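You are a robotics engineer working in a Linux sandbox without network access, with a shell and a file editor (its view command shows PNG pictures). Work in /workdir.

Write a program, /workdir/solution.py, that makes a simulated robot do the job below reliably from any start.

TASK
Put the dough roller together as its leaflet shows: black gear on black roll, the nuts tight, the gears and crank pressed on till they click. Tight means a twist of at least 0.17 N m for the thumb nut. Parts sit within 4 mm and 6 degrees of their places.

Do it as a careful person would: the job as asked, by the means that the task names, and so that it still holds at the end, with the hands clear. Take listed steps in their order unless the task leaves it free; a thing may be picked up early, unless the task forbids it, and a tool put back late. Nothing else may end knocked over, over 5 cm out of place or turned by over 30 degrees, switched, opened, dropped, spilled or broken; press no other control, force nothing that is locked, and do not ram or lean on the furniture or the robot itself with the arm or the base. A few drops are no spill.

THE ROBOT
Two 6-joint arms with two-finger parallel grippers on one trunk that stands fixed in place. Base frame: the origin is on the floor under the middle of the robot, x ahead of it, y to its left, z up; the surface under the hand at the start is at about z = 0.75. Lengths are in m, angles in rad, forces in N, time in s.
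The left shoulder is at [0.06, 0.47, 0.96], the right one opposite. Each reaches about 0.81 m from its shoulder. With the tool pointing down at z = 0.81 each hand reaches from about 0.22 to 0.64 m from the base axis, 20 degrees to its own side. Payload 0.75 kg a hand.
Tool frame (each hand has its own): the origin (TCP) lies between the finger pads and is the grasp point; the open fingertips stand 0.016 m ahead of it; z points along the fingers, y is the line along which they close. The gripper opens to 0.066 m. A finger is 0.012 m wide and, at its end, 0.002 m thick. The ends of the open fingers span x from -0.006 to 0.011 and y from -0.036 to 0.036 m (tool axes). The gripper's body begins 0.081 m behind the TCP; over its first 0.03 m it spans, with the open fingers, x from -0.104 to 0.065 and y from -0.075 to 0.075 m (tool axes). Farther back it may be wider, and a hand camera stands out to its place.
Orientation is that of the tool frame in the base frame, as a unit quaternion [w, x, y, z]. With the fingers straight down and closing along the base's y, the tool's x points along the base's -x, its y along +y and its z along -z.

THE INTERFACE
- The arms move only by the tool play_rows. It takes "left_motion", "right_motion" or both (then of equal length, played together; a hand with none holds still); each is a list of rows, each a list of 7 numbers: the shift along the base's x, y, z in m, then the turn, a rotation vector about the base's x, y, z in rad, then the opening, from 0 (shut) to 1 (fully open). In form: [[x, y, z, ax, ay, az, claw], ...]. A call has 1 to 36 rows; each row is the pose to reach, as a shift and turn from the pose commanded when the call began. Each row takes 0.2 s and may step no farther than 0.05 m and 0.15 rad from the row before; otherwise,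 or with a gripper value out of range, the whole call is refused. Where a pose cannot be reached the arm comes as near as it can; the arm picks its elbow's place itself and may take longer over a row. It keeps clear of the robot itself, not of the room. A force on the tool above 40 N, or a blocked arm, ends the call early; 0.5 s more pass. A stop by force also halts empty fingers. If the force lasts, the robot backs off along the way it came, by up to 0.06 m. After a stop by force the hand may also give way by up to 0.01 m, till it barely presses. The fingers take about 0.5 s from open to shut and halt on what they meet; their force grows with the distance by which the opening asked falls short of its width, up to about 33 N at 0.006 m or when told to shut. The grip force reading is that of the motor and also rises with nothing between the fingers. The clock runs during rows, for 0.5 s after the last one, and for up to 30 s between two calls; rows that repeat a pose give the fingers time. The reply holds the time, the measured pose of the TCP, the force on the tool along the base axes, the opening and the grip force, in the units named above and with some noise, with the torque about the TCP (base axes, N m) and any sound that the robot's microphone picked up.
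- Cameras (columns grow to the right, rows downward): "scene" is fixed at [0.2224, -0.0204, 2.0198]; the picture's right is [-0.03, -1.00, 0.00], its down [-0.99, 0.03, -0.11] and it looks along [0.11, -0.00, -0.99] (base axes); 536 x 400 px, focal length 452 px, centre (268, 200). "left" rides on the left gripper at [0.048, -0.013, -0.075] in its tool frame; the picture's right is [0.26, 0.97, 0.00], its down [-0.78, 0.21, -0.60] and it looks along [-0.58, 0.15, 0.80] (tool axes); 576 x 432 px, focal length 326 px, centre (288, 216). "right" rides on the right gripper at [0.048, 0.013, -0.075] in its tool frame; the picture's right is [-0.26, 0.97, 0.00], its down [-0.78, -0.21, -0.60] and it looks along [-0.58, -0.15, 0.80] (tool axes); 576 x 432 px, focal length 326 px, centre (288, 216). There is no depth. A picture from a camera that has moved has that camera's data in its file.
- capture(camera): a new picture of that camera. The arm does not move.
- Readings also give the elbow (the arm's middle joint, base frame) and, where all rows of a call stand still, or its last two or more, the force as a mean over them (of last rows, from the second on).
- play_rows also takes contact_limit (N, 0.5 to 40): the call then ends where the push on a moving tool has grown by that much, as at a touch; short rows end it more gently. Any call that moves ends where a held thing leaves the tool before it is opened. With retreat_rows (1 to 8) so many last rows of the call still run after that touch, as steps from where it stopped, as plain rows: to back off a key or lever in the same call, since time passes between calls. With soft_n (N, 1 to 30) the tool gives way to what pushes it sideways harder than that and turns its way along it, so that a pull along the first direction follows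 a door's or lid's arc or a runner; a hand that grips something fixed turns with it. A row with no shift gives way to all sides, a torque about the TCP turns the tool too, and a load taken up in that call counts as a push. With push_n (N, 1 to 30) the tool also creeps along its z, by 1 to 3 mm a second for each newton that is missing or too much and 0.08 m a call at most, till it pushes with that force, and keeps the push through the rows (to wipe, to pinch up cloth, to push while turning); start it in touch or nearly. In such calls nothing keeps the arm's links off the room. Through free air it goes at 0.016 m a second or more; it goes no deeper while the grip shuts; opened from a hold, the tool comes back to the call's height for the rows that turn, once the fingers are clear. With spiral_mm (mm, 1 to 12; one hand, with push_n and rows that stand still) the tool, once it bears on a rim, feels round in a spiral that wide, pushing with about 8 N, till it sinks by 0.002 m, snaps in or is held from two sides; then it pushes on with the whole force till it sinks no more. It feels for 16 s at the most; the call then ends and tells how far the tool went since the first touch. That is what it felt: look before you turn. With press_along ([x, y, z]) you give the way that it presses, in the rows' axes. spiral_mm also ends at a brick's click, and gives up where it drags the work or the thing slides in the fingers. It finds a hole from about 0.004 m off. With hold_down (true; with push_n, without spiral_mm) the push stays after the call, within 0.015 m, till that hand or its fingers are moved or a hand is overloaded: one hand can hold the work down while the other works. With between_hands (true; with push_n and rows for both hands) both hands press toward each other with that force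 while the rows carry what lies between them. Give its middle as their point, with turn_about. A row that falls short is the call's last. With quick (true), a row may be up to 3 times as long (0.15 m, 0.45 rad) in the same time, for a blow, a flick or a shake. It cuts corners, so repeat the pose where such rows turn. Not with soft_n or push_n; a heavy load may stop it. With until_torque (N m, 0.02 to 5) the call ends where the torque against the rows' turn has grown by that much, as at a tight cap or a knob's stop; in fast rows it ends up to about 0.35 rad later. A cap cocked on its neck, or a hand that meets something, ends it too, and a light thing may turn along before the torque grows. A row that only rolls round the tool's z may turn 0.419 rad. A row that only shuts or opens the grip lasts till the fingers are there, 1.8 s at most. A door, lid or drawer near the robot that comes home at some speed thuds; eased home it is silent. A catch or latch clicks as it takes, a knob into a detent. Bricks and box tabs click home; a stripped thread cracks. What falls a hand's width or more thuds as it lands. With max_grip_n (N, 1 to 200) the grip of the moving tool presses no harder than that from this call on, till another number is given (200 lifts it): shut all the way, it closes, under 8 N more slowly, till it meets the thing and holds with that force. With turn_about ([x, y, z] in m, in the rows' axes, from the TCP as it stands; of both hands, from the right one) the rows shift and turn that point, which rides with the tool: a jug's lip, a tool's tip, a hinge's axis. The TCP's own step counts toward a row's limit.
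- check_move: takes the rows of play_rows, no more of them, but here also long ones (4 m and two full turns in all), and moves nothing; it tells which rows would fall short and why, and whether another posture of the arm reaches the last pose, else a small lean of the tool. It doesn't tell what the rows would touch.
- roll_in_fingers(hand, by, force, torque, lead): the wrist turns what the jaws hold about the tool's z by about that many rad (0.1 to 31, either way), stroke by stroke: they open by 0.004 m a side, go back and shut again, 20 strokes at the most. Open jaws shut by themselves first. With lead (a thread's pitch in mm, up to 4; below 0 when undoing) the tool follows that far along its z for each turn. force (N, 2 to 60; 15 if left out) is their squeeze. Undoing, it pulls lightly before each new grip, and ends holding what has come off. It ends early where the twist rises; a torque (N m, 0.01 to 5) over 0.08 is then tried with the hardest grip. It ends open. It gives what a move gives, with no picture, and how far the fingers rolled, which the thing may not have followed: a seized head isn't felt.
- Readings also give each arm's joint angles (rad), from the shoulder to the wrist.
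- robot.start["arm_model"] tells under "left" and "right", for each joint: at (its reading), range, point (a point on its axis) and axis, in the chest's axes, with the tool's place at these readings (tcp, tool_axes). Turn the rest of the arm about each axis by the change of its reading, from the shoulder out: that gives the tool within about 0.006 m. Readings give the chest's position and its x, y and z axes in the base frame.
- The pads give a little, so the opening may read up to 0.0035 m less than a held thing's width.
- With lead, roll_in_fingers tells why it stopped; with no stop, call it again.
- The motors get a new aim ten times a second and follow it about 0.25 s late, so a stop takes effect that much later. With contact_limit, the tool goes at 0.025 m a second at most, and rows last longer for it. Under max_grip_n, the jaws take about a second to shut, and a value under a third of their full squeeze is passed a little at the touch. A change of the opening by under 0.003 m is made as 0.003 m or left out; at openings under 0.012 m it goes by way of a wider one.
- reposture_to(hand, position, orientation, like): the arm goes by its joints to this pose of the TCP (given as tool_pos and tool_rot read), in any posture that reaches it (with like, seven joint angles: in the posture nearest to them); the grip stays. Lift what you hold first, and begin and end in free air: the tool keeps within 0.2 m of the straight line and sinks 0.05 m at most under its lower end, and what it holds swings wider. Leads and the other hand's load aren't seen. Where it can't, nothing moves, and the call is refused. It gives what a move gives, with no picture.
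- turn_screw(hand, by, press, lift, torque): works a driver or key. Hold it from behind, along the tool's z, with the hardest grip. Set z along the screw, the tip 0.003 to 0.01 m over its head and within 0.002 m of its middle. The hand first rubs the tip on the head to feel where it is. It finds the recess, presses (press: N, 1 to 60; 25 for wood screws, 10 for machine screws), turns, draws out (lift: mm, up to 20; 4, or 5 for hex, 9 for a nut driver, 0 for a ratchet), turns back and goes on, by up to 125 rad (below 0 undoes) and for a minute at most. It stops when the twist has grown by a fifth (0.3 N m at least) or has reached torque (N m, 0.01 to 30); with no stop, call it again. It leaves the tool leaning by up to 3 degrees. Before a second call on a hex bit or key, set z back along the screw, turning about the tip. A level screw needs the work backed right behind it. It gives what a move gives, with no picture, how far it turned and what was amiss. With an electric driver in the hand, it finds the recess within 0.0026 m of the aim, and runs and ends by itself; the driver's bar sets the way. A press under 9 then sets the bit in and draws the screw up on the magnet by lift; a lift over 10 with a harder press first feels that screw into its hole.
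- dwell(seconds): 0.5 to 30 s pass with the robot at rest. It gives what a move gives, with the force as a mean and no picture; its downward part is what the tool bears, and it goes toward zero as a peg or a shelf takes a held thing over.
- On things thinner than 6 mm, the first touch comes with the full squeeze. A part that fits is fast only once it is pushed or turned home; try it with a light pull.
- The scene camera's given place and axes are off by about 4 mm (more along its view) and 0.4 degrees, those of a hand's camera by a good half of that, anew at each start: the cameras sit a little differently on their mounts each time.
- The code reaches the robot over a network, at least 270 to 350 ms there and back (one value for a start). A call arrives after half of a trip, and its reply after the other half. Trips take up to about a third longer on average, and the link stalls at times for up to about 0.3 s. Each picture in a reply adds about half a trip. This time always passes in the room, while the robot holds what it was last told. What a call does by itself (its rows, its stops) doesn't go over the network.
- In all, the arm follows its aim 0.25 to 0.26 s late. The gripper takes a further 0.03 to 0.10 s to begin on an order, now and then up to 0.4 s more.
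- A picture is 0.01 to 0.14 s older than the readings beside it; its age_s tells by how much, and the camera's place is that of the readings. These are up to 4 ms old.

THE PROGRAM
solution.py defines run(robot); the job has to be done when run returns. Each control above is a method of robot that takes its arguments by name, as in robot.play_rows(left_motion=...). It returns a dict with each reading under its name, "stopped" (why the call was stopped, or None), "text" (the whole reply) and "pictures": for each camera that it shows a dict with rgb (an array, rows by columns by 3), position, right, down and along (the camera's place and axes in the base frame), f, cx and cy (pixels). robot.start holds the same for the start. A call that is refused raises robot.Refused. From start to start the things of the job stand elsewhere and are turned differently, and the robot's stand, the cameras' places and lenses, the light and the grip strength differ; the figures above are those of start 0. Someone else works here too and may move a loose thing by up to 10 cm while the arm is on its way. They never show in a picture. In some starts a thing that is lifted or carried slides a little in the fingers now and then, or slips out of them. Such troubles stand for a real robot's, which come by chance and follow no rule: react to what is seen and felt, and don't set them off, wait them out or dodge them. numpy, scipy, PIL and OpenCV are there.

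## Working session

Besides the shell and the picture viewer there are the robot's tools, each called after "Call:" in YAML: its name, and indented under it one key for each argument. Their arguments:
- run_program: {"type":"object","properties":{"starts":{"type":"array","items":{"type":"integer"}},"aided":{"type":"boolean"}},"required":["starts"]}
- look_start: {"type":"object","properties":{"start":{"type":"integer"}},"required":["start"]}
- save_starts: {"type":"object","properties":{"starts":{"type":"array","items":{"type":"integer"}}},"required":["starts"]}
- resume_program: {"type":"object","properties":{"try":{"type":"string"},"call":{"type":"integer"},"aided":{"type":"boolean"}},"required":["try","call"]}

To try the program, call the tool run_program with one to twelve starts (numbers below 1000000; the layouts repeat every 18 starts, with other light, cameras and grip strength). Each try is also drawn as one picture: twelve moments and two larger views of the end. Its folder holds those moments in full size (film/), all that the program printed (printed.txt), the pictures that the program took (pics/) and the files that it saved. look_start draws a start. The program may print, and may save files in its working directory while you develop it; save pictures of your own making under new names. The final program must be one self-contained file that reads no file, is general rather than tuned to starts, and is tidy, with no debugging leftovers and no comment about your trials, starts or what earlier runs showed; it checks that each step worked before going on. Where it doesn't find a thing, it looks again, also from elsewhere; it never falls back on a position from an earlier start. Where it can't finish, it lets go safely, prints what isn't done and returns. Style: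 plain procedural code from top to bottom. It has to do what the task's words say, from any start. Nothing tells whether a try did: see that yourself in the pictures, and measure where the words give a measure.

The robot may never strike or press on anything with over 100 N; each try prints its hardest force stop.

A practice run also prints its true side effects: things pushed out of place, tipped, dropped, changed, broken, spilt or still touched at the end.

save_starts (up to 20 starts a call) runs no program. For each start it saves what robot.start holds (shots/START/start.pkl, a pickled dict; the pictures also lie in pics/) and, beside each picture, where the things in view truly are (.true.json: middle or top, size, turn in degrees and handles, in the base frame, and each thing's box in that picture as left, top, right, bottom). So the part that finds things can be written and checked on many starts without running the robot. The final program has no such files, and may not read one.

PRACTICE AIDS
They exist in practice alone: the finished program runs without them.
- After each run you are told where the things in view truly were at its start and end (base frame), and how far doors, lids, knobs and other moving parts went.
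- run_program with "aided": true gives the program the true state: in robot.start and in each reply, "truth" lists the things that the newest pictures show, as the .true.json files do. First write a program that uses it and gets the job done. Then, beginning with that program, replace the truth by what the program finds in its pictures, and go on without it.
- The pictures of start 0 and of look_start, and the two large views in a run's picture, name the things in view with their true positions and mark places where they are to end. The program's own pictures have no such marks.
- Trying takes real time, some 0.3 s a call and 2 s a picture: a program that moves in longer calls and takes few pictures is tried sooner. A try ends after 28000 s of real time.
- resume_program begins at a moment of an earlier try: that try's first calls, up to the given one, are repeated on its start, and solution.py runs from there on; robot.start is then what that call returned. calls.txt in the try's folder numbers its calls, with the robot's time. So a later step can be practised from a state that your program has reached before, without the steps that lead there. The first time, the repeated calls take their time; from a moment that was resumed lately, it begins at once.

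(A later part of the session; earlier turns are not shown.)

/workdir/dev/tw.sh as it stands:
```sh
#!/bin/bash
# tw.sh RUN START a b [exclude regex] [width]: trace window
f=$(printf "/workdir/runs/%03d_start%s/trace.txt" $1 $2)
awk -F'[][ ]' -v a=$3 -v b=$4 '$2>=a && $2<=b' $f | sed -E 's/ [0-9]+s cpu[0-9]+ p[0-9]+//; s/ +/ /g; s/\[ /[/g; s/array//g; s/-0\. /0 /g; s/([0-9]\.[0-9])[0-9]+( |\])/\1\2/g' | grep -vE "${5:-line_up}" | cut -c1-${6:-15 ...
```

Call:
run_program:
  starts: [2001,2002,2003,2006,2012,2013,2014,2015,2016,2017,2018,2024]
  aided: true

```text
start 2001: the program ran to its end; ended at 3899 s after 1747 calls; force stops 0; side effects: none; picture: runs/043_start2001/film.png
truly, at the start (base frame, m): roller frame middle [0.525, 0.04, 0.807], turned -90.0 degrees; flour catcher middle [0.627, -0.169, 0.767], turned -67.0 degrees; finger guard middle [0.526, 0.197, 0.762], turned -169.0 degrees; feed chute middle [0.386, 0.169, 0.781], turned -13.0 degrees; bearing block middle [0.369, -0.018, 0.763], turned 92.0 degrees; clamp bar middle [0.385, -0.156, 0.768], turned 78.0 degrees; bearing block middle [0.693, -0.333, 0.769], turned -24.0 degrees; clamp bar middle [0.442, -0.326, 0.768], turned -87.0 degrees; drive roll middle [0.368, 0.317, 0.779], turned 180.0 degrees; idler roll middle [0.43, 0.33, 0.779], turned 180.0 degrees; gear cover middle [0.589, -0.437, 0.814], turned 172.0 degrees; thumb nut middle [0.353, -0.08, 0.758], turned -33.0 degrees; thumb nut middle [0.545, -0.284, 0.766], turned 141.0 degrees; thumb nut middle [0.505, -0.115, 0.762], turned -11.0 degrees; thumb nut middle [0.679, -0.481, 0.762], turned 4.0 degrees; white roll gear middle [0.515, -0.382, 0.775], turned -177.0 degrees
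truly, at the end (base frame, m): roller frame middle [0.404, 0.009, 0.807], turned -93.0 degrees; flour catcher middle [0.405, 0.007, 0.771], turned -93.0 degrees; finger guard middle [0.371, 0.011, 0.838], turned -93.0 degrees; feed chute middle [0.453, 0.006, 0.853], turned -93.0 degrees; bearing block middle [0.407, 0.079, 0.829], turned -93.0 degrees; clamp bar middle [0.408, 0.079, 0.852], turned 87.0 degrees; bearing block middle [0.401, -0.06, 0.829], turned -93.0 degrees; clamp bar middle [0.401, -0.06, 0.852], turned 87.0 degrees; drive roll middle [0.387, -0.014, 0.834], turned -2.0 degrees; idler roll middle [0.419, -0.002, 0.834], turned -2.0 degrees; gear cover middle [0.399, -0.089, 0.818], turned -93.0 degrees; thumb nut middle [0.356, -0.059, 0.858], turned 113.0 degrees; thumb nut middle [0.444, -0.063, 0.858], turned -26.0 degrees; thumb nut middle [0.364, 0.081, 0.858], turned -123.0 degrees; thumb nut middle [0.451, 0.077, 0.858], turned 97.0 degrees; white roll gear middle [0.384, -0.086, 0.834], turned 172.0 degrees
Setback: the fingers missed the guard.
Setback: stopped: stopped in row 10 (right hand): the held thing left the tool; the commanded pose is now the measured one.
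Setback: stopped: stopped in row 11 (right hand): the held thing left the tool; the commanded pose is now the measured one.
Setback: no free way.
Setback: no free way.
not done [] 3899

start 2002: the program ran to its end; ended at 4923 s after 1842 calls; force stops 0; side effects: none; picture: runs/043_start2002/film.png
truly, at the start (base frame, m): roller frame middle [0.467, -0.006, 0.807], turned -85.0 degrees; flour catcher middle [0.518, -0.23, 0.767], turned -166.0 degrees; finger guard middle [0.31, -0.059, 0.752], turned 117.0 degrees; feed chute middle [0.607, 0.282, 0.774], turned 127.0 degrees; bearing block middle [0.35, -0.205, 0.77], turned -16.0 degrees; clamp bar middle [0.309, -0.516, 0.768], turned -108.0 degrees; bearing block middle [0.734, -0.387, 0.763], turned 29.0 degrees; clamp bar middle [0.375, -0.4, 0.768], turned -90.0 degrees; drive roll middle [0.303, 0.274, 0.779], turned -180.0 degrees; idler roll middle [0.365, 0.289, 0.779], turned -180.0 degrees; gear cover middle [0.685, -0.594, 0.806], turned -176.0 degrees; thumb nut middle [0.516, -0.458, 0.766], turned -58.0 degrees; thumb nut middle [0.393, -0.609, 0.758], turned 147.0 degrees; thumb nut middle [0.293, -0.257, 0.766], turned -89.0 degrees; thumb nut middle [0.28, -0.645, 0.758], turned -167.0 degrees; white roll gear middle [0.445, -0.46, 0.775], turned 180.0 degrees
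truly, at the end (base frame, m): roller frame middle [0.402, -0.001, 0.807], turned -91.0 degrees; flour catcher middle [0.404, -0.002, 0.771], turned -91.0 degrees; finger guard middle [0.403, -0.306, 0.76], turned 0.0 degrees; feed chute middle [0.607, 0.282, 0.773], turned 127.0 degrees; bearing block middle [0.4, -0.071, 0.829], turned -91.0 degrees; clamp bar middle [0.403, 0.069, 0.852], turned 89.0 degrees; bearing block middle [0.403, 0.069, 0.829], turned 89.0 degrees; clamp bar middle [0.401, -0.07, 0.852], turned 89.0 degrees; drive roll middle [0.386, -0.026, 0.834], turned -1.0 degrees; idler roll middle [0.417, -0.015, 0.834], turned -1.0 degrees; gear cover middle [0.685, -0.594, 0.806], turned -176.0 degrees; thumb nut middle [0.444, -0.072, 0.858], turned 159.0 degrees; thumb nut middle [0.356, -0.07, 0.858], turned 53.0 degrees; thumb nut middle [0.359, 0.07, 0.858], turned 119.0 degrees; thumb nut middle [0.359, -0.035, 0.778], turned -10.0 degrees; white roll gear middle [0.449, -0.459, 0.775], turned -169.0 degrees
Setback: stopped: stopped in row 5 (right hand): the held thing left the tool; the commanded pose is now the measured one.
Setback: the nut is not to be found.
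Setback: the nut is not to be found.
Setback: the nut is not to be found.
Setback: the nut is not to be found.
Setback: the nut is not to be found.
Setback: the nut is not to be found.
Setback: the nut is not to be found.
Setback: the nut is not to be found.
not done ['nut', 'black gear', 'white gear', 'cover', 'crank', 'guard', 'chute'] 4923

start 2003: the program ran to its end; ended at 3196 s after 1564 calls; force stops 0; side effects: none; picture: runs/043_start2003/film.png
truly, at the start (base frame, m): roller frame middle [0.522, -0.029, 0.807], turned -84.0 degrees; flour catcher middle [0.722, -0.234, 0.764], turned -175.0 degrees; finger guard middle [0.602, 0.378, 0.756], turned -3.0 degrees; feed chute middle [0.67, 0.274, 0.769], turned -60.0 degrees; bearing block middle [0.36, 0.015, 0.763], turned -136.0 degrees; clamp bar middle [0.323, -0.565, 0.76], turned -6.0 degrees; bearing block middle [0.566, -0.516, 0.771], turned 176.0 degrees; clamp bar middle [0.452, -0.371, 0.768], turned -91.0 degrees; drive roll middle [0.368, 0.274, 0.779], turned -179.0 degrees; idler roll middle [0.43, 0.289, 0.779], turned -179.0 degrees; gear cover middle [0.491, -0.608, 0.806], turned 89.0 degrees; thumb nut middle [0.432, -0.326, 0.766], turned 14.0 degrees; thumb nut middle [0.356, -0.274, 0.762], turned -123.0 degrees; thumb nut middle [0.565, -0.448, 0.766], turned -154.0 degrees; thumb nut middle [0.417, -0.566, 0.758], turned 39.0 degrees; white roll gear middle [0.521, -0.432, 0.775], turned 179.0 degrees
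truly, at the end (base frame, m): roller frame middle [0.405, -0.005, 0.807], turned -91.0 degrees; flour catcher middle [0.406, -0.007, 0.771], turned 89.0 degrees; finger guard middle [0.372, -0.005, 0.838], turned -91.0 degrees; feed chute middle [0.454, -0.007, 0.853], turned -91.0 degrees; bearing block middle [0.407, 0.065, 0.829], turned -91.0 degrees; clamp bar middle [0.408, 0.065, 0.852], turned 89.0 degrees; bearing block middle [0.403, -0.075, 0.829], turned -91.0 degrees; clamp bar middle [0.405, -0.075, 0.852], turned 89.0 degrees; drive roll middle [0.389, -0.029, 0.834], turned -1.0 degrees; idler roll middle [0.42, -0.016, 0.834], turned -1.0 degrees; gear cover middle [0.404, -0.104, 0.818], turned -91.0 degrees; thumb nut middle [0.448, -0.076, 0.858], turned -96.0 degrees; thumb nut middle [0.363, 0.066, 0.858], turned 29.0 degrees; thumb nut middle [0.36, -0.074, 0.858], turned -112.0 degrees; thumb nut middle [0.451, 0.064, 0.858], turned 162.0 degrees; white roll gear middle [0.387, -0.101, 0.834], turned 179.0 degrees
Setback: the tray has turned too far in the fingers.
not done [] 3196

start 2006: the program ran to its end; ended at 2855 s after 1353 calls; force stops 0; side effects: none; picture: runs/043_start2006/film.png
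truly, at the start (base frame, m): roller frame middle [0.458, 0.047, 0.807], turned -90.0 degrees; flour catcher middle [0.608, -0.197, 0.767], turned 73.0 degrees; finger guard middle [0.494, 0.331, 0.788], turned -86.0 degrees; feed chute middle [0.581, 0.172, 0.769], turned 107.0 degrees; bearing block middle [0.679, -0.317, 0.763], turned 41.0 degrees; clamp bar middle [0.252, -0.258, 0.758], turned 172.0 degrees; bearing block middle [0.33, 0.008, 0.763], turned -171.0 degrees; clamp bar middle [0.375, -0.35, 0.768], turned -90.0 degrees; drive roll middle [0.321, 0.319, 0.779], turned -176.0 degrees; idler roll middle [0.382, 0.337, 0.779], turned -176.0 degrees; gear cover middle [0.717, -0.415, 0.806], turned -101.0 degrees; thumb nut middle [0.591, -0.533, 0.758], turned -52.0 degrees; thumb nut middle [0.392, -0.292, 0.766], turned 111.0 degrees; thumb nut middle [0.446, -0.222, 0.766], turned -157.0 degrees; thumb nut middle [0.302, -0.538, 0.758], turned -98.0 degrees; white roll gear middle [0.445, -0.41, 0.775], turned 180.0 degrees
truly, at the end (base frame, m): roller frame middle [0.398, 0.015, 0.807], turned -90.0 degrees; flour catcher middle [0.401, 0.015, 0.771], turned 90.0 degrees; finger guard middle [0.365, 0.015, 0.838], turned -90.0 degrees; feed chute middle [0.447, 0.015, 0.853], turned -90.0 degrees; clamp bar middle [0.398, 0.086, 0.852], turned -90.0 degrees; bearing block middle [0.398, -0.054, 0.829], turned -90.0 degrees; clamp bar middle [0.399, -0.054, 0.852], turned -90.0 degrees; drive roll middle [0.382, -0.008, 0.834], turned 0.0 degrees; idler roll middle [0.413, 0.006, 0.834], turned 0.0 degrees; gear cover middle [0.399, -0.083, 0.818], turned -90.0 degrees; thumb nut middle [0.354, -0.055, 0.858], turned -25.0 degrees;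 thumb nut middle [0.442, 0.085, 0.858], turned -38.0 degrees; thumb nut middle [0.442, -0.055, 0.858], turned 28.0 degrees; thumb nut middle [0.354, 0.085, 0.858], turned 44.0 degrees; white roll gear middle [0.382, -0.08, 0.834], turned 0.0 degrees; black roll gear middle [0.414, -0.08, 0.834], turned -180.0 degrees
Setback: stopped: stopped (right hand): the held thing left the tool; the commanded pose is now the measured one.
not done [] 2855

start 2012: the program ran to its end; ended at 2879 s after 1325 calls; force stops 0; side effects: none; picture: runs/043_start2012/film.png
truly, at the start (base frame, m): roller frame middle [0.455, -0.066, 0.807], turned -95.0 degrees; flour catcher middle [0.476, -0.332, 0.767], turned -179.0 degrees; finger guard middle [0.561, 0.342, 0.756], turned 5.0 degrees; feed chute middle [0.649, 0.297, 0.775], turned -6.0 degrees; bearing block middle [0.663, -0.288, 0.763], turned 50.0 degrees; clamp bar middle [0.512, -0.231, 0.76], turned 86.0 degrees; bearing block middle [0.302, -0.158, 0.763], turned -132.0 degrees; clamp bar middle [0.375, -0.45, 0.768], turned -90.0 degrees; drive roll middle [0.322, 0.236, 0.779], turned -178.0 degrees; idler roll middle [0.384, 0.252, 0.779], turned -178.0 degrees; gear cover middle [0.398, -0.682, 0.806], turned 112.0 degrees; thumb nut middle [0.266, -0.555, 0.758], turned -65.0 degrees; thumb nut middle [0.276, -0.436, 0.76], turned -170.0 degrees; thumb nut middle [0.522, -0.67, 0.758], turned 167.0 degrees; thumb nut middle [0.343, -0.581, 0.766], turned -116.0 degrees; white roll gear middle [0.445, -0.51, 0.775], turned 180.0 degrees
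truly, at the end (base frame, m): roller frame middle [0.391, -0.117, 0.807], turned -90.0 degrees; flour catcher middle [0.392, -0.117, 0.771], turned -91.0 degrees; finger guard middle [0.357, -0.118, 0.838], turned -90.0 degrees; feed chute middle [0.439, -0.118, 0.853], turned -90.0 degrees; bearing block middle [0.39, -0.187, 0.829], turned -90.0 degrees; clamp bar middle [0.391, -0.188, 0.852], turned -90.0 degrees; bearing block middle [0.391, -0.047, 0.829], turned -90.0 degrees; clamp bar middle [0.392, -0.047, 0.852], turned 90.0 degrees; drive roll middle [0.375, -0.141, 0.834], turned 0.0 degrees; idler roll middle [0.405, -0.127, 0.834], turned 0.0 degrees; gear cover middle [0.391, -0.216, 0.818], turned -90.0 degrees; thumb nut middle [0.347, -0.047, 0.858], turned 129.0 degrees; thumb nut middle [0.435, -0.048, 0.858], turned -29.0 degrees; thumb nut middle [0.346, -0.187, 0.858], turned -87.0 degrees; thumb nut middle [0.434, -0.188, 0.858], turned -74.0 degrees; white roll gear middle [0.374, -0.213, 0.834], turned 0.0 degrees
not done [] 2879

start 2013: the program ran to its end; ended at 2787 s after 1304 calls; force stops 0; side effects: none; picture: runs/043_start2013/film.png
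truly, at the start (base frame, m): roller frame middle [0.46, -0.084, 0.807], turned -89.0 degrees; flour catcher middle [0.582, -0.305, 0.767], turned 79.0 degrees; finger guard middle [0.507, 0.229, 0.788], turned -88.0 degrees; feed chute middle [0.668, 0.228, 0.769], turned -6.0 degrees; bearing block middle [0.641, -0.084, 0.763], turned 56.0 degrees; clamp bar middle [0.311, -0.641, 0.764], turned -149.0 degrees; bearing block middle [0.462, -0.66, 0.763], turned 164.0 degrees; clamp bar middle [0.372, -0.441, 0.768], turned -90.0 degrees; drive roll middle [0.334, 0.224, 0.779], turned -178.0 degrees; idler roll middle [0.396, 0.24, 0.779], turned -178.0 degrees; gear cover middle [0.565, -0.674, 0.806], turned 49.0 degrees; thumb nut middle [0.443, -0.279, 0.766], turned 177.0 degrees; thumb nut middle [0.347, -0.363, 0.766], turned -57.0 degrees; thumb nut middle [0.694, -0.407, 0.758], turned -94.0 degrees; thumb nut middle [0.446, -0.373, 0.766], turned -143.0 degrees; white roll gear middle [0.442, -0.501, 0.775], turned -180.0 degrees
truly, at the end (base frame, m): roller frame middle [0.379, -0.107, 0.807], turned -89.0 degrees; flour catcher middle [0.38, -0.108, 0.771], turned -89.0 degrees; finger guard middle [0.345, -0.108, 0.838], turned -89.0 degrees; feed chute middle [0.427, -0.106, 0.853], turned -90.0 degrees; bearing block middle [0.38, -0.176, 0.829], turned -89.0 degrees; clamp bar middle [0.38, -0.176, 0.852], turned 91.0 degrees; bearing block middle [0.377, -0.036, 0.829], turned -89.0 degrees; clamp bar middle [0.379, -0.036, 0.852], turned -89.0 degrees; drive roll middle [0.363, -0.13, 0.834], turned 1.0 degrees; idler roll middle [0.395, -0.116, 0.834], turned 1.0 degrees; gear cover middle [0.38, -0.205, 0.818], turned -90.0 degrees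; thumb nut middle [0.336, -0.177, 0.858], turned 177.0 degrees; thumb nut middle [0.334, -0.037, 0.858], turned -116.0 degrees; thumb nut middle [0.422, -0.036, 0.858], turned -124.0 degrees; thumb nut middle [0.423, -0.176, 0.858], turned 156.0 degrees; black roll gear middle [0.396, -0.202, 0.834], turned -179.0 degrees
Setback: stopped: stopped in row 6 (right hand): the held thing left the tool; the commanded pose is now the measured one.
Setback: out of reach.
Setback: stopped: stopped in row 4 (left hand): the held thing left the tool; the commanded pose is now the measured one.
not done [] 2786

start 2014: the program ran to its end; ended at 2997 s after 1395 calls; force stops 0; side effects: none; picture: runs/043_start2014/film.png
truly, at the start (base frame, m): roller frame middle [0.475, 0.04, 0.807], turned -90.0 degrees; flour catcher middle [0.629, -0.086, 0.759], turned -168.0 degrees; finger guard middle [0.322, 0.106, 0.752], turned 157.0 degrees; feed chute middle [0.584, 0.409, 0.776], turned 65.0 degrees; bearing block middle [0.336, -0.106, 0.763], turned 122.0 degrees; clamp bar middle [0.375, -0.3, 0.768], turned -90.0 degrees; bearing block middle [0.455, -0.172, 0.771], turned 26.0 degrees; clamp bar middle [0.375, -0.35, 0.768], turned -90.0 degrees; drive roll middle [0.303, 0.315, 0.779], turned -180.0 degrees; idler roll middle [0.365, 0.33, 0.779], turned -180.0 degrees; gear cover middle [0.396, -0.556, 0.806], turned 125.0 degrees; thumb nut middle [0.302, -0.444, 0.766], turned 20.0 degrees; thumb nut middle [0.293, -0.261, 0.766], turned -29.0 degrees; thumb nut middle [0.287, -0.333, 0.766], turned 142.0 degrees; thumb nut middle [0.51, -0.58, 0.758], turned 48.0 degrees; white roll gear middle [0.445, -0.41, 0.775], turned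 -180.0 degrees
truly, at the end (base frame, m): roller frame middle [0.397, 0.006, 0.807], turned -90.0 degrees; flour catcher middle [0.396, 0.003, 0.771], turned 90.0 degrees; finger guard middle [0.363, 0.005, 0.838], turned -90.0 degrees; feed chute middle [0.446, 0.006, 0.853], turned -90.0 degrees; bearing block middle [0.397, -0.064, 0.829], turned -90.0 degrees; clamp bar middle [0.397, -0.064, 0.852], turned -89.0 degrees; bearing block middle [0.396, 0.076, 0.829], turned -89.0 degrees; clamp bar middle [0.397, 0.076, 0.852], turned -89.0 degrees; drive roll middle [0.381, -0.018, 0.834], turned 1.0 degrees; idler roll middle [0.412, -0.004, 0.834], turned 1.0 degrees; gear cover middle [0.397, -0.092, 0.818], turned -90.0 degrees; thumb nut middle [0.353, -0.064, 0.858], turned 155.0 degrees; thumb nut middle [0.441, -0.064, 0.858], turned 64.0 degrees; thumb nut middle [0.352, 0.076, 0.858], turned -55.0 degrees; thumb nut middle [0.44, 0.076, 0.858], turned 162.0 degrees; white roll gear middle [0.382, -0.09, 0.834], turned 1.0 degrees
Setback: the fingers missed the guard.
not done [] 2997

start 2015: the program ran to its end; ended at 3116 s after 1366 calls; force stops 0; side effects: none; picture: runs/043_start2015/film.png
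truly, at the start (base frame, m): roller frame middle [0.524, -0.055, 0.807], turned -90.0 degrees; flour catcher middle [0.676, -0.305, 0.766], turned 88.0 degrees; finger guard middle [0.356, -0.012, 0.752], turned 98.0 degrees; feed chute middle [0.618, -0.085, 0.771], turned 95.0 degrees; bearing block middle [0.474, -0.359, 0.771], turned 85.0 degrees; clamp bar middle [0.391, -0.58, 0.768], turned 125.0 degrees; bearing block middle [0.357, -0.161, 0.763], turned 138.0 degrees; clamp bar middle [0.425, -0.45, 0.768], turned -90.0 degrees; drive roll middle [0.387, 0.231, 0.779], turned -179.0 degrees; idler roll middle [0.448, 0.246, 0.779], turned -179.0 degrees; gear cover middle [0.732, -0.51, 0.766], turned -78.0 degrees; thumb nut middle [0.455, -0.284, 0.766], turned -45.0 degrees; thumb nut middle [0.543, -0.58, 0.766], turned -97.0 degrees; thumb nut middle [0.308, -0.391, 0.758], turned -51.0 degrees; thumb nut middle [0.467, -0.65, 0.758], turned 12.0 degrees; white roll gear middle [0.495, -0.51, 0.775], turned 180.0 degrees
truly, at the end (base frame, m): roller frame middle [0.395, -0.031, 0.807], turned -86.0 degrees; flour catcher middle [0.397, -0.032, 0.771], turned 95.0 degrees; finger guard middle [0.362, -0.034, 0.838], turned -86.0 degrees; feed chute middle [0.443, -0.026, 0.853], turned -86.0 degrees; bearing block middle [0.389, 0.039, 0.829], turned -85.0 degrees; clamp bar middle [0.39, 0.039, 0.852], turned -86.0 degrees; bearing block middle [0.4, -0.1, 0.829], turned -86.0 degrees; clamp bar middle [0.401, -0.1, 0.852], turned -86.0 degrees; drive roll middle [0.381, -0.055, 0.834], turned 5.0 degrees; idler roll middle [0.411, -0.04, 0.834], turned -176.0 degrees; gear cover middle [0.402, -0.129, 0.818], turned -86.0 degrees; thumb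 nut middle [0.346, 0.036, 0.858], turned -71.0 degrees; thumb nut middle [0.444, -0.097, 0.858], turned 153.0 degrees; thumb nut middle [0.434, 0.042, 0.858], turned 17.0 degrees; thumb nut middle [0.356, -0.104, 0.858], turned 88.0 degrees; hand crank middle [0.391, -0.173, 0.808], turned 5.0 degrees
Setback: the fingers missed the guard.
not done [] 3115

start 2016: the program ran to its end; ended at 2765 s after 1341 calls; force stops 0; side effects: none; picture: runs/043_start2016/film.png
truly, at the start (base frame, m): roller frame middle [0.452, 0.04, 0.807], turned -89.0 degrees; flour catcher middle [0.514, -0.195, 0.767], turned 61.0 degrees; finger guard middle [0.631, 0.026, 0.752], turned 146.0 degrees; feed chute middle [0.594, 0.238, 0.778], turned 112.0 degrees; bearing block middle [0.306, 0.051, 0.763], turned 67.0 degrees; clamp bar middle [0.325, -0.482, 0.768], turned 82.0 degrees; bearing block middle [0.375, -0.245, 0.771], turned -90.0 degrees; clamp bar middle [0.375, -0.35, 0.768], turned -90.0 degrees; drive roll middle [0.327, 0.353, 0.779], turned 175.0 degrees; idler roll middle [0.39, 0.361, 0.779], turned 175.0 degrees; gear cover middle [0.592, -0.579, 0.766], turned -127.0 degrees; thumb nut middle [0.664, -0.346, 0.758], turned -6.0 degrees; thumb nut middle [0.303, -0.224, 0.766], turned -46.0 degrees; thumb nut middle [0.307, -0.123, 0.758], turned 148.0 degrees; thumb nut middle [0.587, -0.4, 0.766], turned 174.0 degrees; white roll gear middle [0.445, -0.41, 0.775], turned -180.0 degrees
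truly, at the end (base frame, m): roller frame middle [0.403, 0.011, 0.807], turned -92.0 degrees; flour catcher middle [0.405, 0.011, 0.771], turned 88.0 degrees; finger guard middle [0.37, 0.011, 0.837], turned -92.0 degrees; feed chute middle [0.452, 0.009, 0.853], turned -92.0 degrees; bearing block middle [0.405, 0.081, 0.829], turned 89.0 degrees; clamp bar middle [0.406, 0.081, 0.852], turned -92.0 degrees; bearing block middle [0.401, -0.059, 0.829], turned -92.0 degrees; clamp bar middle [0.401, -0.059, 0.852], turned -91.0 degrees; drive roll middle [0.386, -0.012, 0.834], turned 178.0 degrees; idler roll middle [0.418, 0.0, 0.834], turned -2.0 degrees; gear cover middle [0.401, -0.088, 0.818], turned -92.0 degrees; thumb nut middle [0.449, 0.079, 0.858], turned 34.0 degrees; thumb nut middle [0.361, 0.082, 0.858], turned 159.0 degrees; thumb nut middle [0.445, -0.06, 0.858], turned -129.0 degrees; thumb nut middle [0.357, -0.058, 0.858], turned 37.0 degrees; white roll gear middle [0.384, -0.084, 0.834], turned -2.0 degrees
not done [] 2765

start 2017: the program ran to its end; ended at 2890 s after 1385 calls; force stops 0; side effects: none; picture: runs/043_start2017/film.png
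truly, at the start (base frame, m): roller frame middle [0.577, 0.015, 0.807], turned -84.0 degrees; flour catcher middle [0.722, -0.203, 0.766], turned 77.0 degrees; finger guard middle [0.572, 0.438, 0.756], turned 15.0 degrees; feed chute middle [0.663, 0.42, 0.785], turned 119.0 degrees; bearing block middle [0.76, -0.348, 0.763], turned 41.0 degrees; clamp bar middle [0.644, -0.514, 0.766], turned -117.0 degrees; bearing block middle [0.544, -0.229, 0.771], turned -164.0 degrees; clamp bar middle [0.475, -0.35, 0.768], turned -90.0 degrees; drive roll middle [0.42, 0.324, 0.779], turned -177.0 degrees; idler roll middle [0.481, 0.341, 0.779], turned -177.0 degrees; gear cover middle [0.554, -0.582, 0.806], turned 93.0 degrees; thumb nut middle [0.439, -0.049, 0.758], turned 56.0 degrees; thumb nut middle [0.63, -0.401, 0.766], turned 94.0 degrees; thumb nut middle [0.388, -0.322, 0.766], turned 41.0 degrees; thumb nut middle [0.453, -0.387, 0.766], turned -83.0 degrees; white roll gear middle [0.545, -0.41, 0.775], turned 180.0 degrees
truly, at the end (base frame, m): roller frame middle [0.414, 0.0, 0.807], turned -89.0 degrees; flour catcher middle [0.416, 0.0, 0.771], turned 90.0 degrees; finger guard middle [0.381, 0.0, 0.838], turned -89.0 degrees; feed chute middle [0.462, 0.0, 0.854], turned -89.0 degrees; bearing block middle [0.413, 0.071, 0.829], turned 91.0 degrees; clamp bar middle [0.414, 0.071, 0.852], turned -89.0 degrees; bearing block middle [0.415, -0.069, 0.829], turned -89.0 degrees; clamp bar middle [0.416, -0.069, 0.852], turned 91.0 degrees; drive roll middle [0.399, -0.023, 0.834], turned 1.0 degrees; idler roll middle [0.43, -0.009, 0.834], turned 1.0 degrees; gear cover middle [0.415, -0.098, 0.818], turned -89.0 degrees; thumb nut middle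 [0.371, -0.07, 0.858], turned -54.0 degrees; thumb nut middle [0.457, 0.071, 0.858], turned 170.0 degrees; thumb nut middle [0.369, 0.07, 0.858], turned -151.0 degrees; thumb nut middle [0.459, -0.069, 0.858], turned 115.0 degrees; white roll gear middle [0.4, -0.095, 0.834], turned -179.0 degrees
not done [] 2890

start 2018: the program ran to its end; ended at 3236 s after 1551 calls; force stops 0; side effects: none; picture: runs/043_start2018/film.png
truly, at the start (base frame, m): roller frame middle [0.462, 0.05, 0.807], turned -88.0 degrees; flour catcher middle [0.623, -0.127, 0.764], turned -14.0 degrees; finger guard middle [0.671, 0.253, 0.752], turned -99.0 degrees; feed chute middle [0.563, 0.331, 0.803], turned -87.0 degrees; bearing block middle [0.303, -0.22, 0.771], turned -153.0 degrees; clamp bar middle [0.399, -0.25, 0.768], turned -73.0 degrees; bearing block middle [0.304, -0.066, 0.763], turned -55.0 degrees; clamp bar middle [0.373, -0.356, 0.768], turned -90.0 degrees; drive roll middle [0.315, 0.316, 0.779], turned -176.0 degrees; idler roll middle [0.376, 0.334, 0.779], turned -176.0 degrees; gear cover middle [0.293, -0.457, 0.814], turned 155.0 degrees; thumb nut middle [0.466, -0.372, 0.766], turned 117.0 degrees; thumb nut middle [0.403, -0.546, 0.758], turned -1.0 degrees; thumb nut middle [0.663, -0.441, 0.758], turned -162.0 degrees; thumb nut middle [0.407, -0.133, 0.758], turned -23.0 degrees; white roll gear middle [0.444, -0.415, 0.775], turned -180.0 degrees
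truly, at the end (base frame, m): roller frame middle [0.397, 0.01, 0.807], turned -91.0 degrees; flour catcher middle [0.398, 0.007, 0.771], turned -91.0 degrees; finger guard middle [0.364, 0.011, 0.838], turned -91.0 degrees; feed chute middle [0.447, 0.008, 0.853], turned -91.0 degrees; bearing block middle [0.398, 0.08, 0.829], turned -91.0 degrees; clamp bar middle [0.4, 0.08, 0.852], turned -91.0 degrees; bearing block middle [0.396, -0.06, 0.829], turned 89.0 degrees; clamp bar middle [0.397, -0.06, 0.852], turned 89.0 degrees; drive roll middle [0.381, -0.014, 0.834], turned -1.0 degrees; idler roll middle [0.412, -0.001, 0.834], turned -1.0 degrees; gear cover middle [0.395, -0.088, 0.818], turned -91.0 degrees; thumb nut middle [0.44, -0.061, 0.858], turned -94.0 degrees; thumb nut middle [0.443, 0.079, 0.858], turned 72.0 degrees; thumb nut middle [0.355, 0.081, 0.858], turned 171.0 degrees; thumb nut middle [0.352, -0.059, 0.858], turned -97.0 degrees; hand crank middle [0.379, -0.132, 0.808], turned 0.0 degrees
Setback: stopped: stopped in row 11 (left hand): the held thing left the tool; the commanded pose is now the measured one.
not done [] 3236

start 2024: the program ran to its end; ended at 3286 s after 1534 calls; force stops 0; side effects: none; picture: runs/043_start2024/film.png
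truly, at the start (base frame, m): roller frame middle [0.458, 0.047, 0.807], turned -90.0 degrees; flour catcher middle [0.608, -0.197, 0.767], turned 73.0 degrees; finger guard middle [0.494, 0.331, 0.788], turned -86.0 degrees; feed chute middle [0.581, 0.172, 0.769], turned 107.0 degrees; bearing block middle [0.679, -0.317, 0.763], turned 41.0 degrees; clamp bar middle [0.252, -0.258, 0.758], turned 172.0 degrees; bearing block middle [0.33, 0.008, 0.763], turned -171.0 degrees; clamp bar middle [0.375, -0.35, 0.768], turned -90.0 degrees; drive roll middle [0.321, 0.319, 0.779], turned -176.0 degrees; idler roll middle [0.382, 0.337, 0.779], turned -176.0 degrees; gear cover middle [0.717, -0.414, 0.806], turned -101.0 degrees; thumb nut middle [0.591, -0.533, 0.758], turned -52.0 degrees; thumb nut middle [0.392, -0.292, 0.766], turned 111.0 degrees; thumb nut middle [0.446, -0.222, 0.766], turned -157.0 degrees; thumb nut middle [0.302, -0.538, 0.758], turned -98.0 degrees; white roll gear middle [0.445, -0.41, 0.775], turned 180.0 degrees
truly, at the end (base frame, m): roller frame middle [0.399, 0.009, 0.807], turned -91.0 degrees; flour catcher middle [0.401, 0.007, 0.771], turned 89.0 degrees; finger guard middle [0.366, 0.008, 0.838], turned -91.0 degrees; feed chute middle [0.448, 0.008, 0.853], turned -90.0 degrees; bearing block middle [0.399, 0.079, 0.829], turned 90.0 degrees; clamp bar middle [0.401, 0.08, 0.852], turned -90.0 degrees; bearing block middle [0.399, -0.061, 0.829], turned 89.0 degrees; clamp bar middle [0.399, -0.06, 0.852], turned 89.0 degrees; drive roll middle [0.383, -0.015, 0.834], turned 0.0 degrees; idler roll middle [0.415, -0.001, 0.834], turned 0.0 degrees; gear cover middle [0.399, -0.089, 0.818], turned -91.0 degrees; thumb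 nut middle [0.355, -0.061, 0.858], turned -141.0 degrees; thumb nut middle [0.443, -0.062, 0.858], turned -129.0 degrees; thumb nut middle [0.444, 0.078, 0.858], turned -23.0 degrees; thumb nut middle [0.356, 0.079, 0.858], turned 96.0 degrees; white roll gear middle [0.382, -0.087, 0.834], turned 0.0 degrees
Setback: stopped: stopped in row 26 (right hand): the held thing left the tool; the commanded pose is now the measured one.
Setback: no free way.
Setback: the guard has turned too far in the fingers.
not done [] 3286
```

```bash
cd /workdir; ls runs | tail -26 | tr '\n' ' '; ls -la runs/043_start2002; grep -n "SETBACK" runs/043_start2002/trace.txt | head -3 | cut -c1-100; c=$(grep -m1 "SETBACK" runs/043_start2002/trace.txt | sed -E 's/^\[([0-9]+).*/\1/'); dev/tw.sh 43 2002 $((c-75)) $((c+40)) XXXX 190
```

```text
039_start1028 040_start1028 041_start2000 041_start2001 041_start2002 041_start2003 041_start2004 041_start2005 041_start2006 041_start2007 041_start2008 041_start2009 041_start2010 041_start2011 043_start2001 043_start2002 043_start2003 043_start2006 043_start2012 043_start2013 043_start2014 043_start2015 043_start2016 043_start2017 043_start2018 043_start2024 total 202380
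drwxr-xr-x   4 agent agent      4096 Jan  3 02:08 .
drwxr-xr-x 169 agent agent      4096 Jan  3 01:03 ..
-rw-r--r--   1 agent agent     41549 Jan  1  1970 calls.txt
drwxr-xr-x   2 agent agent      4096 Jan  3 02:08 film
-rw-r--r--   1 agent agent   1434900 Jan  1  1970 film.png
-rw-r--r--   1 agent agent 205455726 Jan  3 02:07 log.pkl
drwxr-xr-x   2 agent agent     45056 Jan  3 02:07 pics
-rw-r--r--   1 agent agent       505 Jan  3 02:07 printed.txt
-rw-r--r--   1 agent agent    168554 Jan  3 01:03 solution.py
-rw-r--r--   1 agent agent     47169 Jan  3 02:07 trace.txt
117:[276 758s cpu94 p73] SETBACK stopped: stopped in row 5 (right hand): the held thing left the too
118:[276 758s cpu94 p73] RECOVERY SETBACK the block has slipped out of the fingers
473:[1058 2523s cpu176 p249] SETBACK the nut is not to be found
[201] at grasp [0.2 -0.4 0.4] 
[202] grip 22.6 of 23.0
[204] held 0.7 0.7 [391] 1 [0.0 -0.1 -0.4 -0.0 0.1 -0.0] [0.0 -0.1 -0.5 0. 0.1 -0.0] 22.6
[207] held 0.6 0.6 [390] 11 [0.0 -0.1 1.1 0.0 -0.1 -0.1] [0.0 -0.1 1.3 0.0 -0.2 -0.1] 22.6
[207] frame 0.6 0.6 [325] [-0.1 -0.3 0.6 -0.0 -0.0 -0.0]
[209] line_up 1 0.67
[210] held 0.6 0.6 [392] 11 [0.1 -0.1 1.1 0. -0.1 -0.1] [0.0 -0.1 1.2 0.0 -0.2 -0.1] 22.6
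[210] frame 0.6 0.6 [334] [0.2 -0.1 0.6 -0.0 -0.1 -0.0]
[216] line_up 5 0.36
[217] held 0.6 0.6 [392] 1 [0.1 -0.1 1.2 -0.0 -0.0 -0.1 ] [0.0 -0.1 1.3 -0.0 -0.1 -0.1] 22.6
[217] frame 0.6 0.6 [253] [0.2 -0.4 -2.2 -0.3 -0.0 -0.1]
[217] line_up 0 0.26
[225] feel (0.3 -0.1 26.0) (-0.0 -0.3 21.2) (0.1 -0.0 19.8) (-0.1 -0.2 15.0) (-0.2 0.0 10.2) (0.5 -0.3 6.8) (-0.1 -0.1 3.7) (-0.1 0.4 2.9)
[226] held 0.6 0.6 [356] 1 [-0.0 -0.1 1.3 0.0 -0.2 -0.1] [-0.3 -0.2 1.6 0.0 -0.6 -0.2] 22.6
[226] frame 0.7 0.7 [255] [-0.1 -0.0 0.6 0.1 0.2 0.0]
[226] entry block 0 2.8 seen (-0.3 0.1 0.5) of 3.0
[232] frame 0.6 0.6 [361 500] [0.7 0.1 0.2 0.2 0.0 -0.0]
[232] seat 0.7 0.7 [400 405] [-0.2 0.0 0.0 0.0 -0.1 0.0] truth (([-0.1, 0.2, 0 ]), 0, None)
[232] STEP block done
[236] inspect block 0.7 at [738. -385. 764.] up [0 0 1.] err [4. 2. 1.] tilt 0
[236] PLAN block inf
[236] strokes 500 -2.3 98 -1.7
[236] strokes 500 -1.9 98 -1.7
[236] strokes 500 -1.8 98 -1.7
[236] strokes 500 -1.8 98 -1.7
[236] strokes 500 -1.7 98 -1.7
[236] strokes 500 -1.7 98 -1.7
[236] strokes 500 -1.7 98 -1.7
[236] strokes 500 -1.5 98 -1.7
[236] strokes 500 -1.5 98 -1.7
[236] strokes 500 -1.4 98 -1.7
[236] strokes 500 -1.4 98 -1.7
[236] strokes 500 -1.4 98 -1.7
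[236] strokes 500 -1.4 98 -1.7
[236] strokes 500 -1.3 98 -1.7
[236] strokes 500 -1.3 98 -1.7
[236] strokes 500 -1.3 98 -1.7
[236] strokes 500 -1.3 98 -1.7
[236] PUSH block right [3.6 -41.7 0. 0 0. 32.9] [0.5 0.4 -0.7] [-36.9 -49.2 17.2]
[240] pushing [1.1 1.4 3.3 ] F [-6.6, -0.9, 1.2] T [-0.01, -0.07, -0.0] w 0.0 g 25.8
[241] pushing [1.0 0.6 0.3] F [6.2, 0.7, 1.5] T [-0.03, 0.1, 0.0] w 0.0 g 26.2
[242] pushing [2.4 4.5 6.1 ] F [5.4, 0.4, 1.8] T [-0.01, 0.09, 0.0] w 0.0 g 26.0
[248] inspect block 0.7 at [734. -422. 764.] up [0.0 0. 1. ] err [5. 2. 1.] tilt 0
[248] PLAN block inf
[248] strokes 500 -1.7 108 -1.9
[248] PUSH block right [-56.7 56. 0. 0 0. 16.3] [0.6 0.0 -0.8 ] [11.4 -57. 16.0]
[255] pushing [1.3 0.6 1.8] F [0.1, -0.7, -0.2] T [0.0, -0.07, -0.0] w 0.0 g 23.4
[256] pushing [1.1 -0.2 -0.5 ] F [0.0, -0.5, 2.5] T [-0.01, -0.03, 0.0] w 0.0 g 22.7
[257] pushing [3.6 -1.3 7.2] F [-0.9, -0.8, 3.7] T [0.07, -0.07, 0.0] w 0.0 g 22.6
[263] inspect block 0.7 at [689. -367. 764.] up [0 0.0 1. ] err [5. 2. 1.] tilt 0
[263] PLAN block 0.8 right [0. 0. 18.] [0.4 -0.5 -0.7] [0.7 -0.0 -0.7] [-70.1 0. ]
[265] sight 0.5 427 [0.4 -0.3 1.0]
[267] sight 0.5 430 [0.5 -0.7 1.2 ]
[268] line_up 1 0.6
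[272] at grasp [0.0 0.3 -0.5] 
[273] grip 22.6 of 23.0
[275] held 0.5 0.5 [256] 1 [-0.2 -0.0 -0.2 0.0 0.1 0.2] [-0.1 -0.0 -0.3 -0.0 0.3 0.4] 22.6
[276] play_rows stopped in row 5 (right hand): the held thing left the tool; the commanded pose is now the measured one stopped in row 5 (right hand): the held thing left the tool; the comma
[276] SETBACK stopped: stopped in row 5 (right hand): the held thing left the tool; the commanded pose is now the measured one
[276] RECOVERY SETBACK the block has slipped out of the fingers
[284] inspect block 0.2 at [664. -269. 761.] up [1. 0.0 -0.0] err [-10. 28. -0.] tilt 90
[293] search block 0.6 at [678. -295. 761.] up [1. 0.0 -0.0] err [4. 2. 0.] tilt 90
[297] inspect block 0.6 at [679. -295. 762.] up [1. 0.0 -0.0] err [5. 2. 1.] tilt 90
[297] PLAN block inf
[297] strokes 500 -1.3 123 -2.2
[297] strokes 500 -1.1 123 -2.2
[297] strokes 500 -1.1 123 -2.2
[297] strokes 500 -1.1 123 -2.2
[297] strokes 500 -1.0 123 -2.2
[297] strokes 500 -0.9 123 -2.2
[297] strokes 500 -0.9 123 -2.2
[297] strokes 500 -0.8 123 -2.2
[297] strokes 500 -0.7 123 -2.2
[297] strokes 500 -0.7 123 -2.2
[297] strokes 500 -0.7 123 -2.2
[297] PUSH block right [-0.5 34.2 0. 0 0 31.1] [0.4 0.1 -0.8] [8.6 48.1 7.7]
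[301] pushing [-0.4 0.1 2.0] F [-4.3, -0.3, 0.2] T [0.02, -0.04, -0.0] w 0.0 g 25.3
[302] pushing [-0.0 0.4 1.2] F [-1.4, 0.3, -0.5] T [-0.01, -0.03, 0.0] w 0.0 g 25.9
[303] pushing [1.4 -2.5 5.0] F [-2.0, -1.3, 0.9] T [0.03, -0.13, -0.0] w 0.0 g 25.7
[309] inspect block 0.6 at [672. -271. 762.] up [1. 0. -0.0] err [4. 1. 1.] tilt 90
[309] PLAN block 6.3 right [0. 0. 13.] [0.5 -0.4 -0.7] [0.7 0 -0.7] None
[311] sight 0.5 293 [2.1 -0.1 0.2]
[313] sight 0.5 399 [1.0 -0.6 0.4]
[315] line_up 2 0.99
```

```bash
cd /workdir && for g in white black; do for f in runs/043_*/trace.txt; do awk -v g="PLAN $g gear" '$0~g{p=1} p&&/PLAN|sight|at grasp|grip|held|SETB|lower/{print} p&&/held|SETB/{exit}' $f | sed -E 's/\[[0-9]+ [0-9]+s cpu[0-9]+ p[0-9]+\]//; s/ +/ /g; s/\[ /[/g; s/([0-9]\.[0-9])[0-9]+( |\])/\1\2/g; s/PLAN .* gear.*//' | grep -v sight | cut -c1-72 | tr '\n' '|' | cut -c1-200 | sed "s/^/${f:14:4}/"; echo; done | grep "grip"; done; grep -h "drawn in\|place " runs/043_*/trace.txt | cut -c1-100 | head -30
```

```text
2001 | at grasp [-0.0 -0.2 0.6] | grip 18.8 of 20.7| held 0.1 0.3 [160] 17 [-0.0 -0.2 -1.4 -0.0 -0.1 -0.0] [-3.9 0.4 0.7 -1.|
2003 | at grasp [-0.4 0.5 -0.5] | grip 18.7 of 20.7| held 0.3 0.3 [137] 17 [-0.6 -0.3 -0.2 0.0 -0.0 0.0] [-0.4 -0.3 -0.3 0.0|
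2006 | at grasp [0.6 -0.4 -0.2 ] | grip 18.8 of 20.7| held 0.4 0.4 [140] 17 [-0.3 -0.3 -0.5 -0.0 -0.0 -0.0] [-0.5 -0.0 -0.7 -|
2012 | at grasp [-0.7 -0.3 -0.8] | grip 18.7 of 20.7| held 0.4 0.4 [138] 17 [-0.2 -0.3 0.0 0.0 -0.2 0.0] [-0.5 -0.2 -0.3 -0.1|
2013 | at grasp [-0.0 0.3 -0.4] | grip 18.5 of 20.7| held 0.5 0.5 [204] 11 [-0. -0.1 0.1 -0.0 0.5 0.0] [-0.0 -0.1 0.3 -0.1 1|
2014 | at grasp [0.6 -0.1 0.7] | grip 18.7 of 20.7| held 0.4 0.4 [135] 17 [0.4 -0.3 0.1 -0.0 -0.0 -0.1 ] [0.5 0.3 0.3 -0.9 |
2015 | at grasp [2.2 -2.4 4.3] | grip 18.3 of 20.7| held 0.5 0.5 [215] 11 [1.4 -0.1 1.0 0.0 0.1 -0.0] [1.6 -0.3 2.2 -0.0 4.|
2016 | at grasp [0.5 -0.0 -0.1] | grip 18.6 of 20.7| held 0.4 0.4 [138] 17 [-0.6 -0.1 -0.4 -0.0 -0.1 -0.1 ] [-0.8 0.3 -0.5 -|
2017 | at grasp [1.1 0.2 0.0] | grip 18.9 of 20.7| held 0.4 0.4 [143] 17 [-0.8 -0.2 -0.6 -0.0 0.1 -0.0] [-0.8 -0.1 -0.5 -0|
2018 | at grasp [-0.0 -0.2 -1.0] | grip 18.5 of 20.7| held 0.4 0.4 [137] 17 [0.3 -0.3 0.2 0.0 -0.1 0.0] [-0.1 -0.7 0.1 0.6 -1|
2024 | at grasp [0.5 -0.0 -1. ] | grip 18.7 of 20.7| held 0.3 0.4 [140] 17 [-0.4 -0.2 -0.3 -0. -0.0 -0. ] [-0.7 -0.0 -0.4 -0|
2001 | at grasp [-0.3 -0.3 0.5] | grip 18.8 of 20.7| held 0.5 0.5 [138] 1 [0.0 -0.1 -0.1 0.0 0.0 0.0] [0.5 -0.1 0.2 0.0 1.8 |
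2003 | at grasp [0.7 0.4 0.0] | grip 18.7 of 20.7| held 0.8 0.8 [100] 1 [0.9 -0.4 -0.8 0.0 -0.1 -0.2] [1.3 -0.3 -1.7 0.0 0|
2006 | at grasp [0.2 -0.5 0.4] | grip 18.6 of 20.7| held 0.6 0.6 [131] 1 [-0.0 -0.1 -0.3 -0.0 -0.0 -0.0] [-0.0 0. -0.4 -0.1|
2012 | at grasp [0.7 0.0 0.3] | grip 18.4 of 20.7| held 0.6 0.6 [132] 1 [-0.9 -0.0 0.7 -0.0 0.0 -0.0] [-1.2 0.0 1.4 -0.1 0|
2013 | at grasp [0.0 0.4 0.4] | grip 18.9 of 20.7| held 0.6 0.6 [133] 1 [0.0 -0.3 -0.3 0. -0.0 0. ] [0.0 -0.4 -0.1 0.0 0.0|
2014 | at grasp [0.1 0.4 -0.1] | grip 18.7 of 20.7| held 0.6 0.6 [135] 1 [-0.7 -0.1 -0.5 -0.0 -0.0 -0.0] [-0.5 0.1 0.1 -0.2|
2015 | at grasp [1.5 -0.7 1.8] | grip 18.4 of 20.7| held 0.6 0.6 [131] 1 [-1.1 -0.1 0.5 -0. -0.0 -0. ] [-1.4 -0.1 1.1 0.0 0|
2016 | at grasp [0.2 -0.2 -0.7] | grip 18.8 of 20.7| held 0.6 0.6 [135] 1 [-0.0 -0.1 -0.4 -0.0 0.0 -0.0] [0.0 0.0 -0.3 -0.1 |
2017 | at grasp [0.4 -0.1 0.5] | grip 23.6 of 24.2| held 0.7 0.7 [91] 1 [0.0 0.3 -0.0 0.1 0. -0.0] [0. 0.2 0.1 0.9 0. 0.1] |
2018 | at grasp [1.5 -1.2 1.8 ] | grip 18.5 of 20.7| held 0.6 0.7 [130] 1 [0.3 -0.1 0.7 -0.0 0.0 -0.0] [0.2 0.2 0.9 -0.2 0.4|
2024 | at grasp [0.8 0.7 0.6] | grip 18.5 of 20.7| held 0.6 0.7 [131] 1 [-0.5 -0.1 -0.2 -0.0 0.0 -0.0] [-0.4 0.4 -0.2 -0.3|
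[885 2066s cpu154 p183]   drawn in 0.3 0 0.02
[231 584s cpu57 p65]   place frame 0.63 0.63 [ 3.33  3.66  0.1  -0.    0.01 -1.91]
[231 584s cpu57 p65]   place rack board 0.66 0.66 [-6.57  2.19 -0.38 -0.01  0.01 -0.41]
[231 584s cpu57 p65]   place gear board 0.78 0.77 [-0.15 -0.96 -0.02  0.01 -0.   -0.37]
[583 1324s cpu88 p148]   drawn in 0.3 0 0.026
[449 1009s cpu67 p117]   drawn in 0.3 0 0.057
[595 1339s cpu90 p142]   drawn in 0.3 0 0.042
[822 1788s cpu104 p175]   drawn in 0.3 0 0.036
[743 1698s cpu96 p166]   drawn in 0.3 0 0.018
[788 1790s cpu92 p176]   drawn in 0.3 0 0.041
[487 1120s cpu75 p126]   drawn in 0.3 0 0.054
```

```bash
cd /workdir; dev/tw.sh 43 2002 930 1060 "line_up|strokes|stroke|twist" 190 | head -150
```

```text
[941] frame 0.6 0.6 [210 420] [-0.3 -0.1 -0.5 0.1 -0.1 -0.1]
[941] seat 0.1 0.1 [160 123] [0.6 1.0 -0.4 -0.0 0.0 0 ] truth (([-0.2, -88.3, -0.5]), 0, None)
[945] frame 0.6 0.6 [210 415 500 267] [0.3 0.2 0.3 -0.0 -0.0 -0.1]
[945] seat 0.1 0.1 [160 122 127 107] [0.1 0.2 -0.5 -0.0 -0.0 0. ] truth (([-0.2, -88.3, -0.5]), 0, None)
[945] STEP nut NOT DONE
[949] inspect nut 0.2 at [445. 45. 832.] up [0.9 0.1 -0.1] err [86. -25. -26.] tilt 0
[951] inspect nut 0.2 at [448. 48. 828.] up [0.8 0.4 -0.3] err [89. -22. -30.] tilt 0
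[959] search nut 0.3 at [598. -194. 761.] up [0.7 0.0 0.6] err [154. -122. -97.] tilt 0
[964] inspect nut 0.1 at [588. -205. 759.] up [0.9 -0.1 -0.0] err [144. -133. -99.] tilt 0
[991] search nut 0.0 at [872. -553. 761.] up [0.3 0.1 0.9] err [428. -481. -97.] tilt 0
[995] inspect nut 0.1 at [597. -210. 774.] up [0.7 0.1 0.6] err [153. -138. -84.] tilt 0
[1024] search nut 0.3 at [625. 238. 757.] up [0.9 -0.0 -0.2] err [266. 168. -101.] tilt 0
[1030] inspect nut 0.3 at [610. 231. 759.] up [0.0 -0.0 -0.9] err [251. 161. -99.] tilt 0
[1032] inspect nut 0.2 at [606. 229. 760.] up [0.9 -0.1 0.3] err [247. 159. -98.] tilt 0
[1058] search nut 0.0 at [848. -609. 758.] up [0.5 0.1 0.8] err [404. -537. -100.] tilt 0
[1058] SETBACK the nut is not to be found
```

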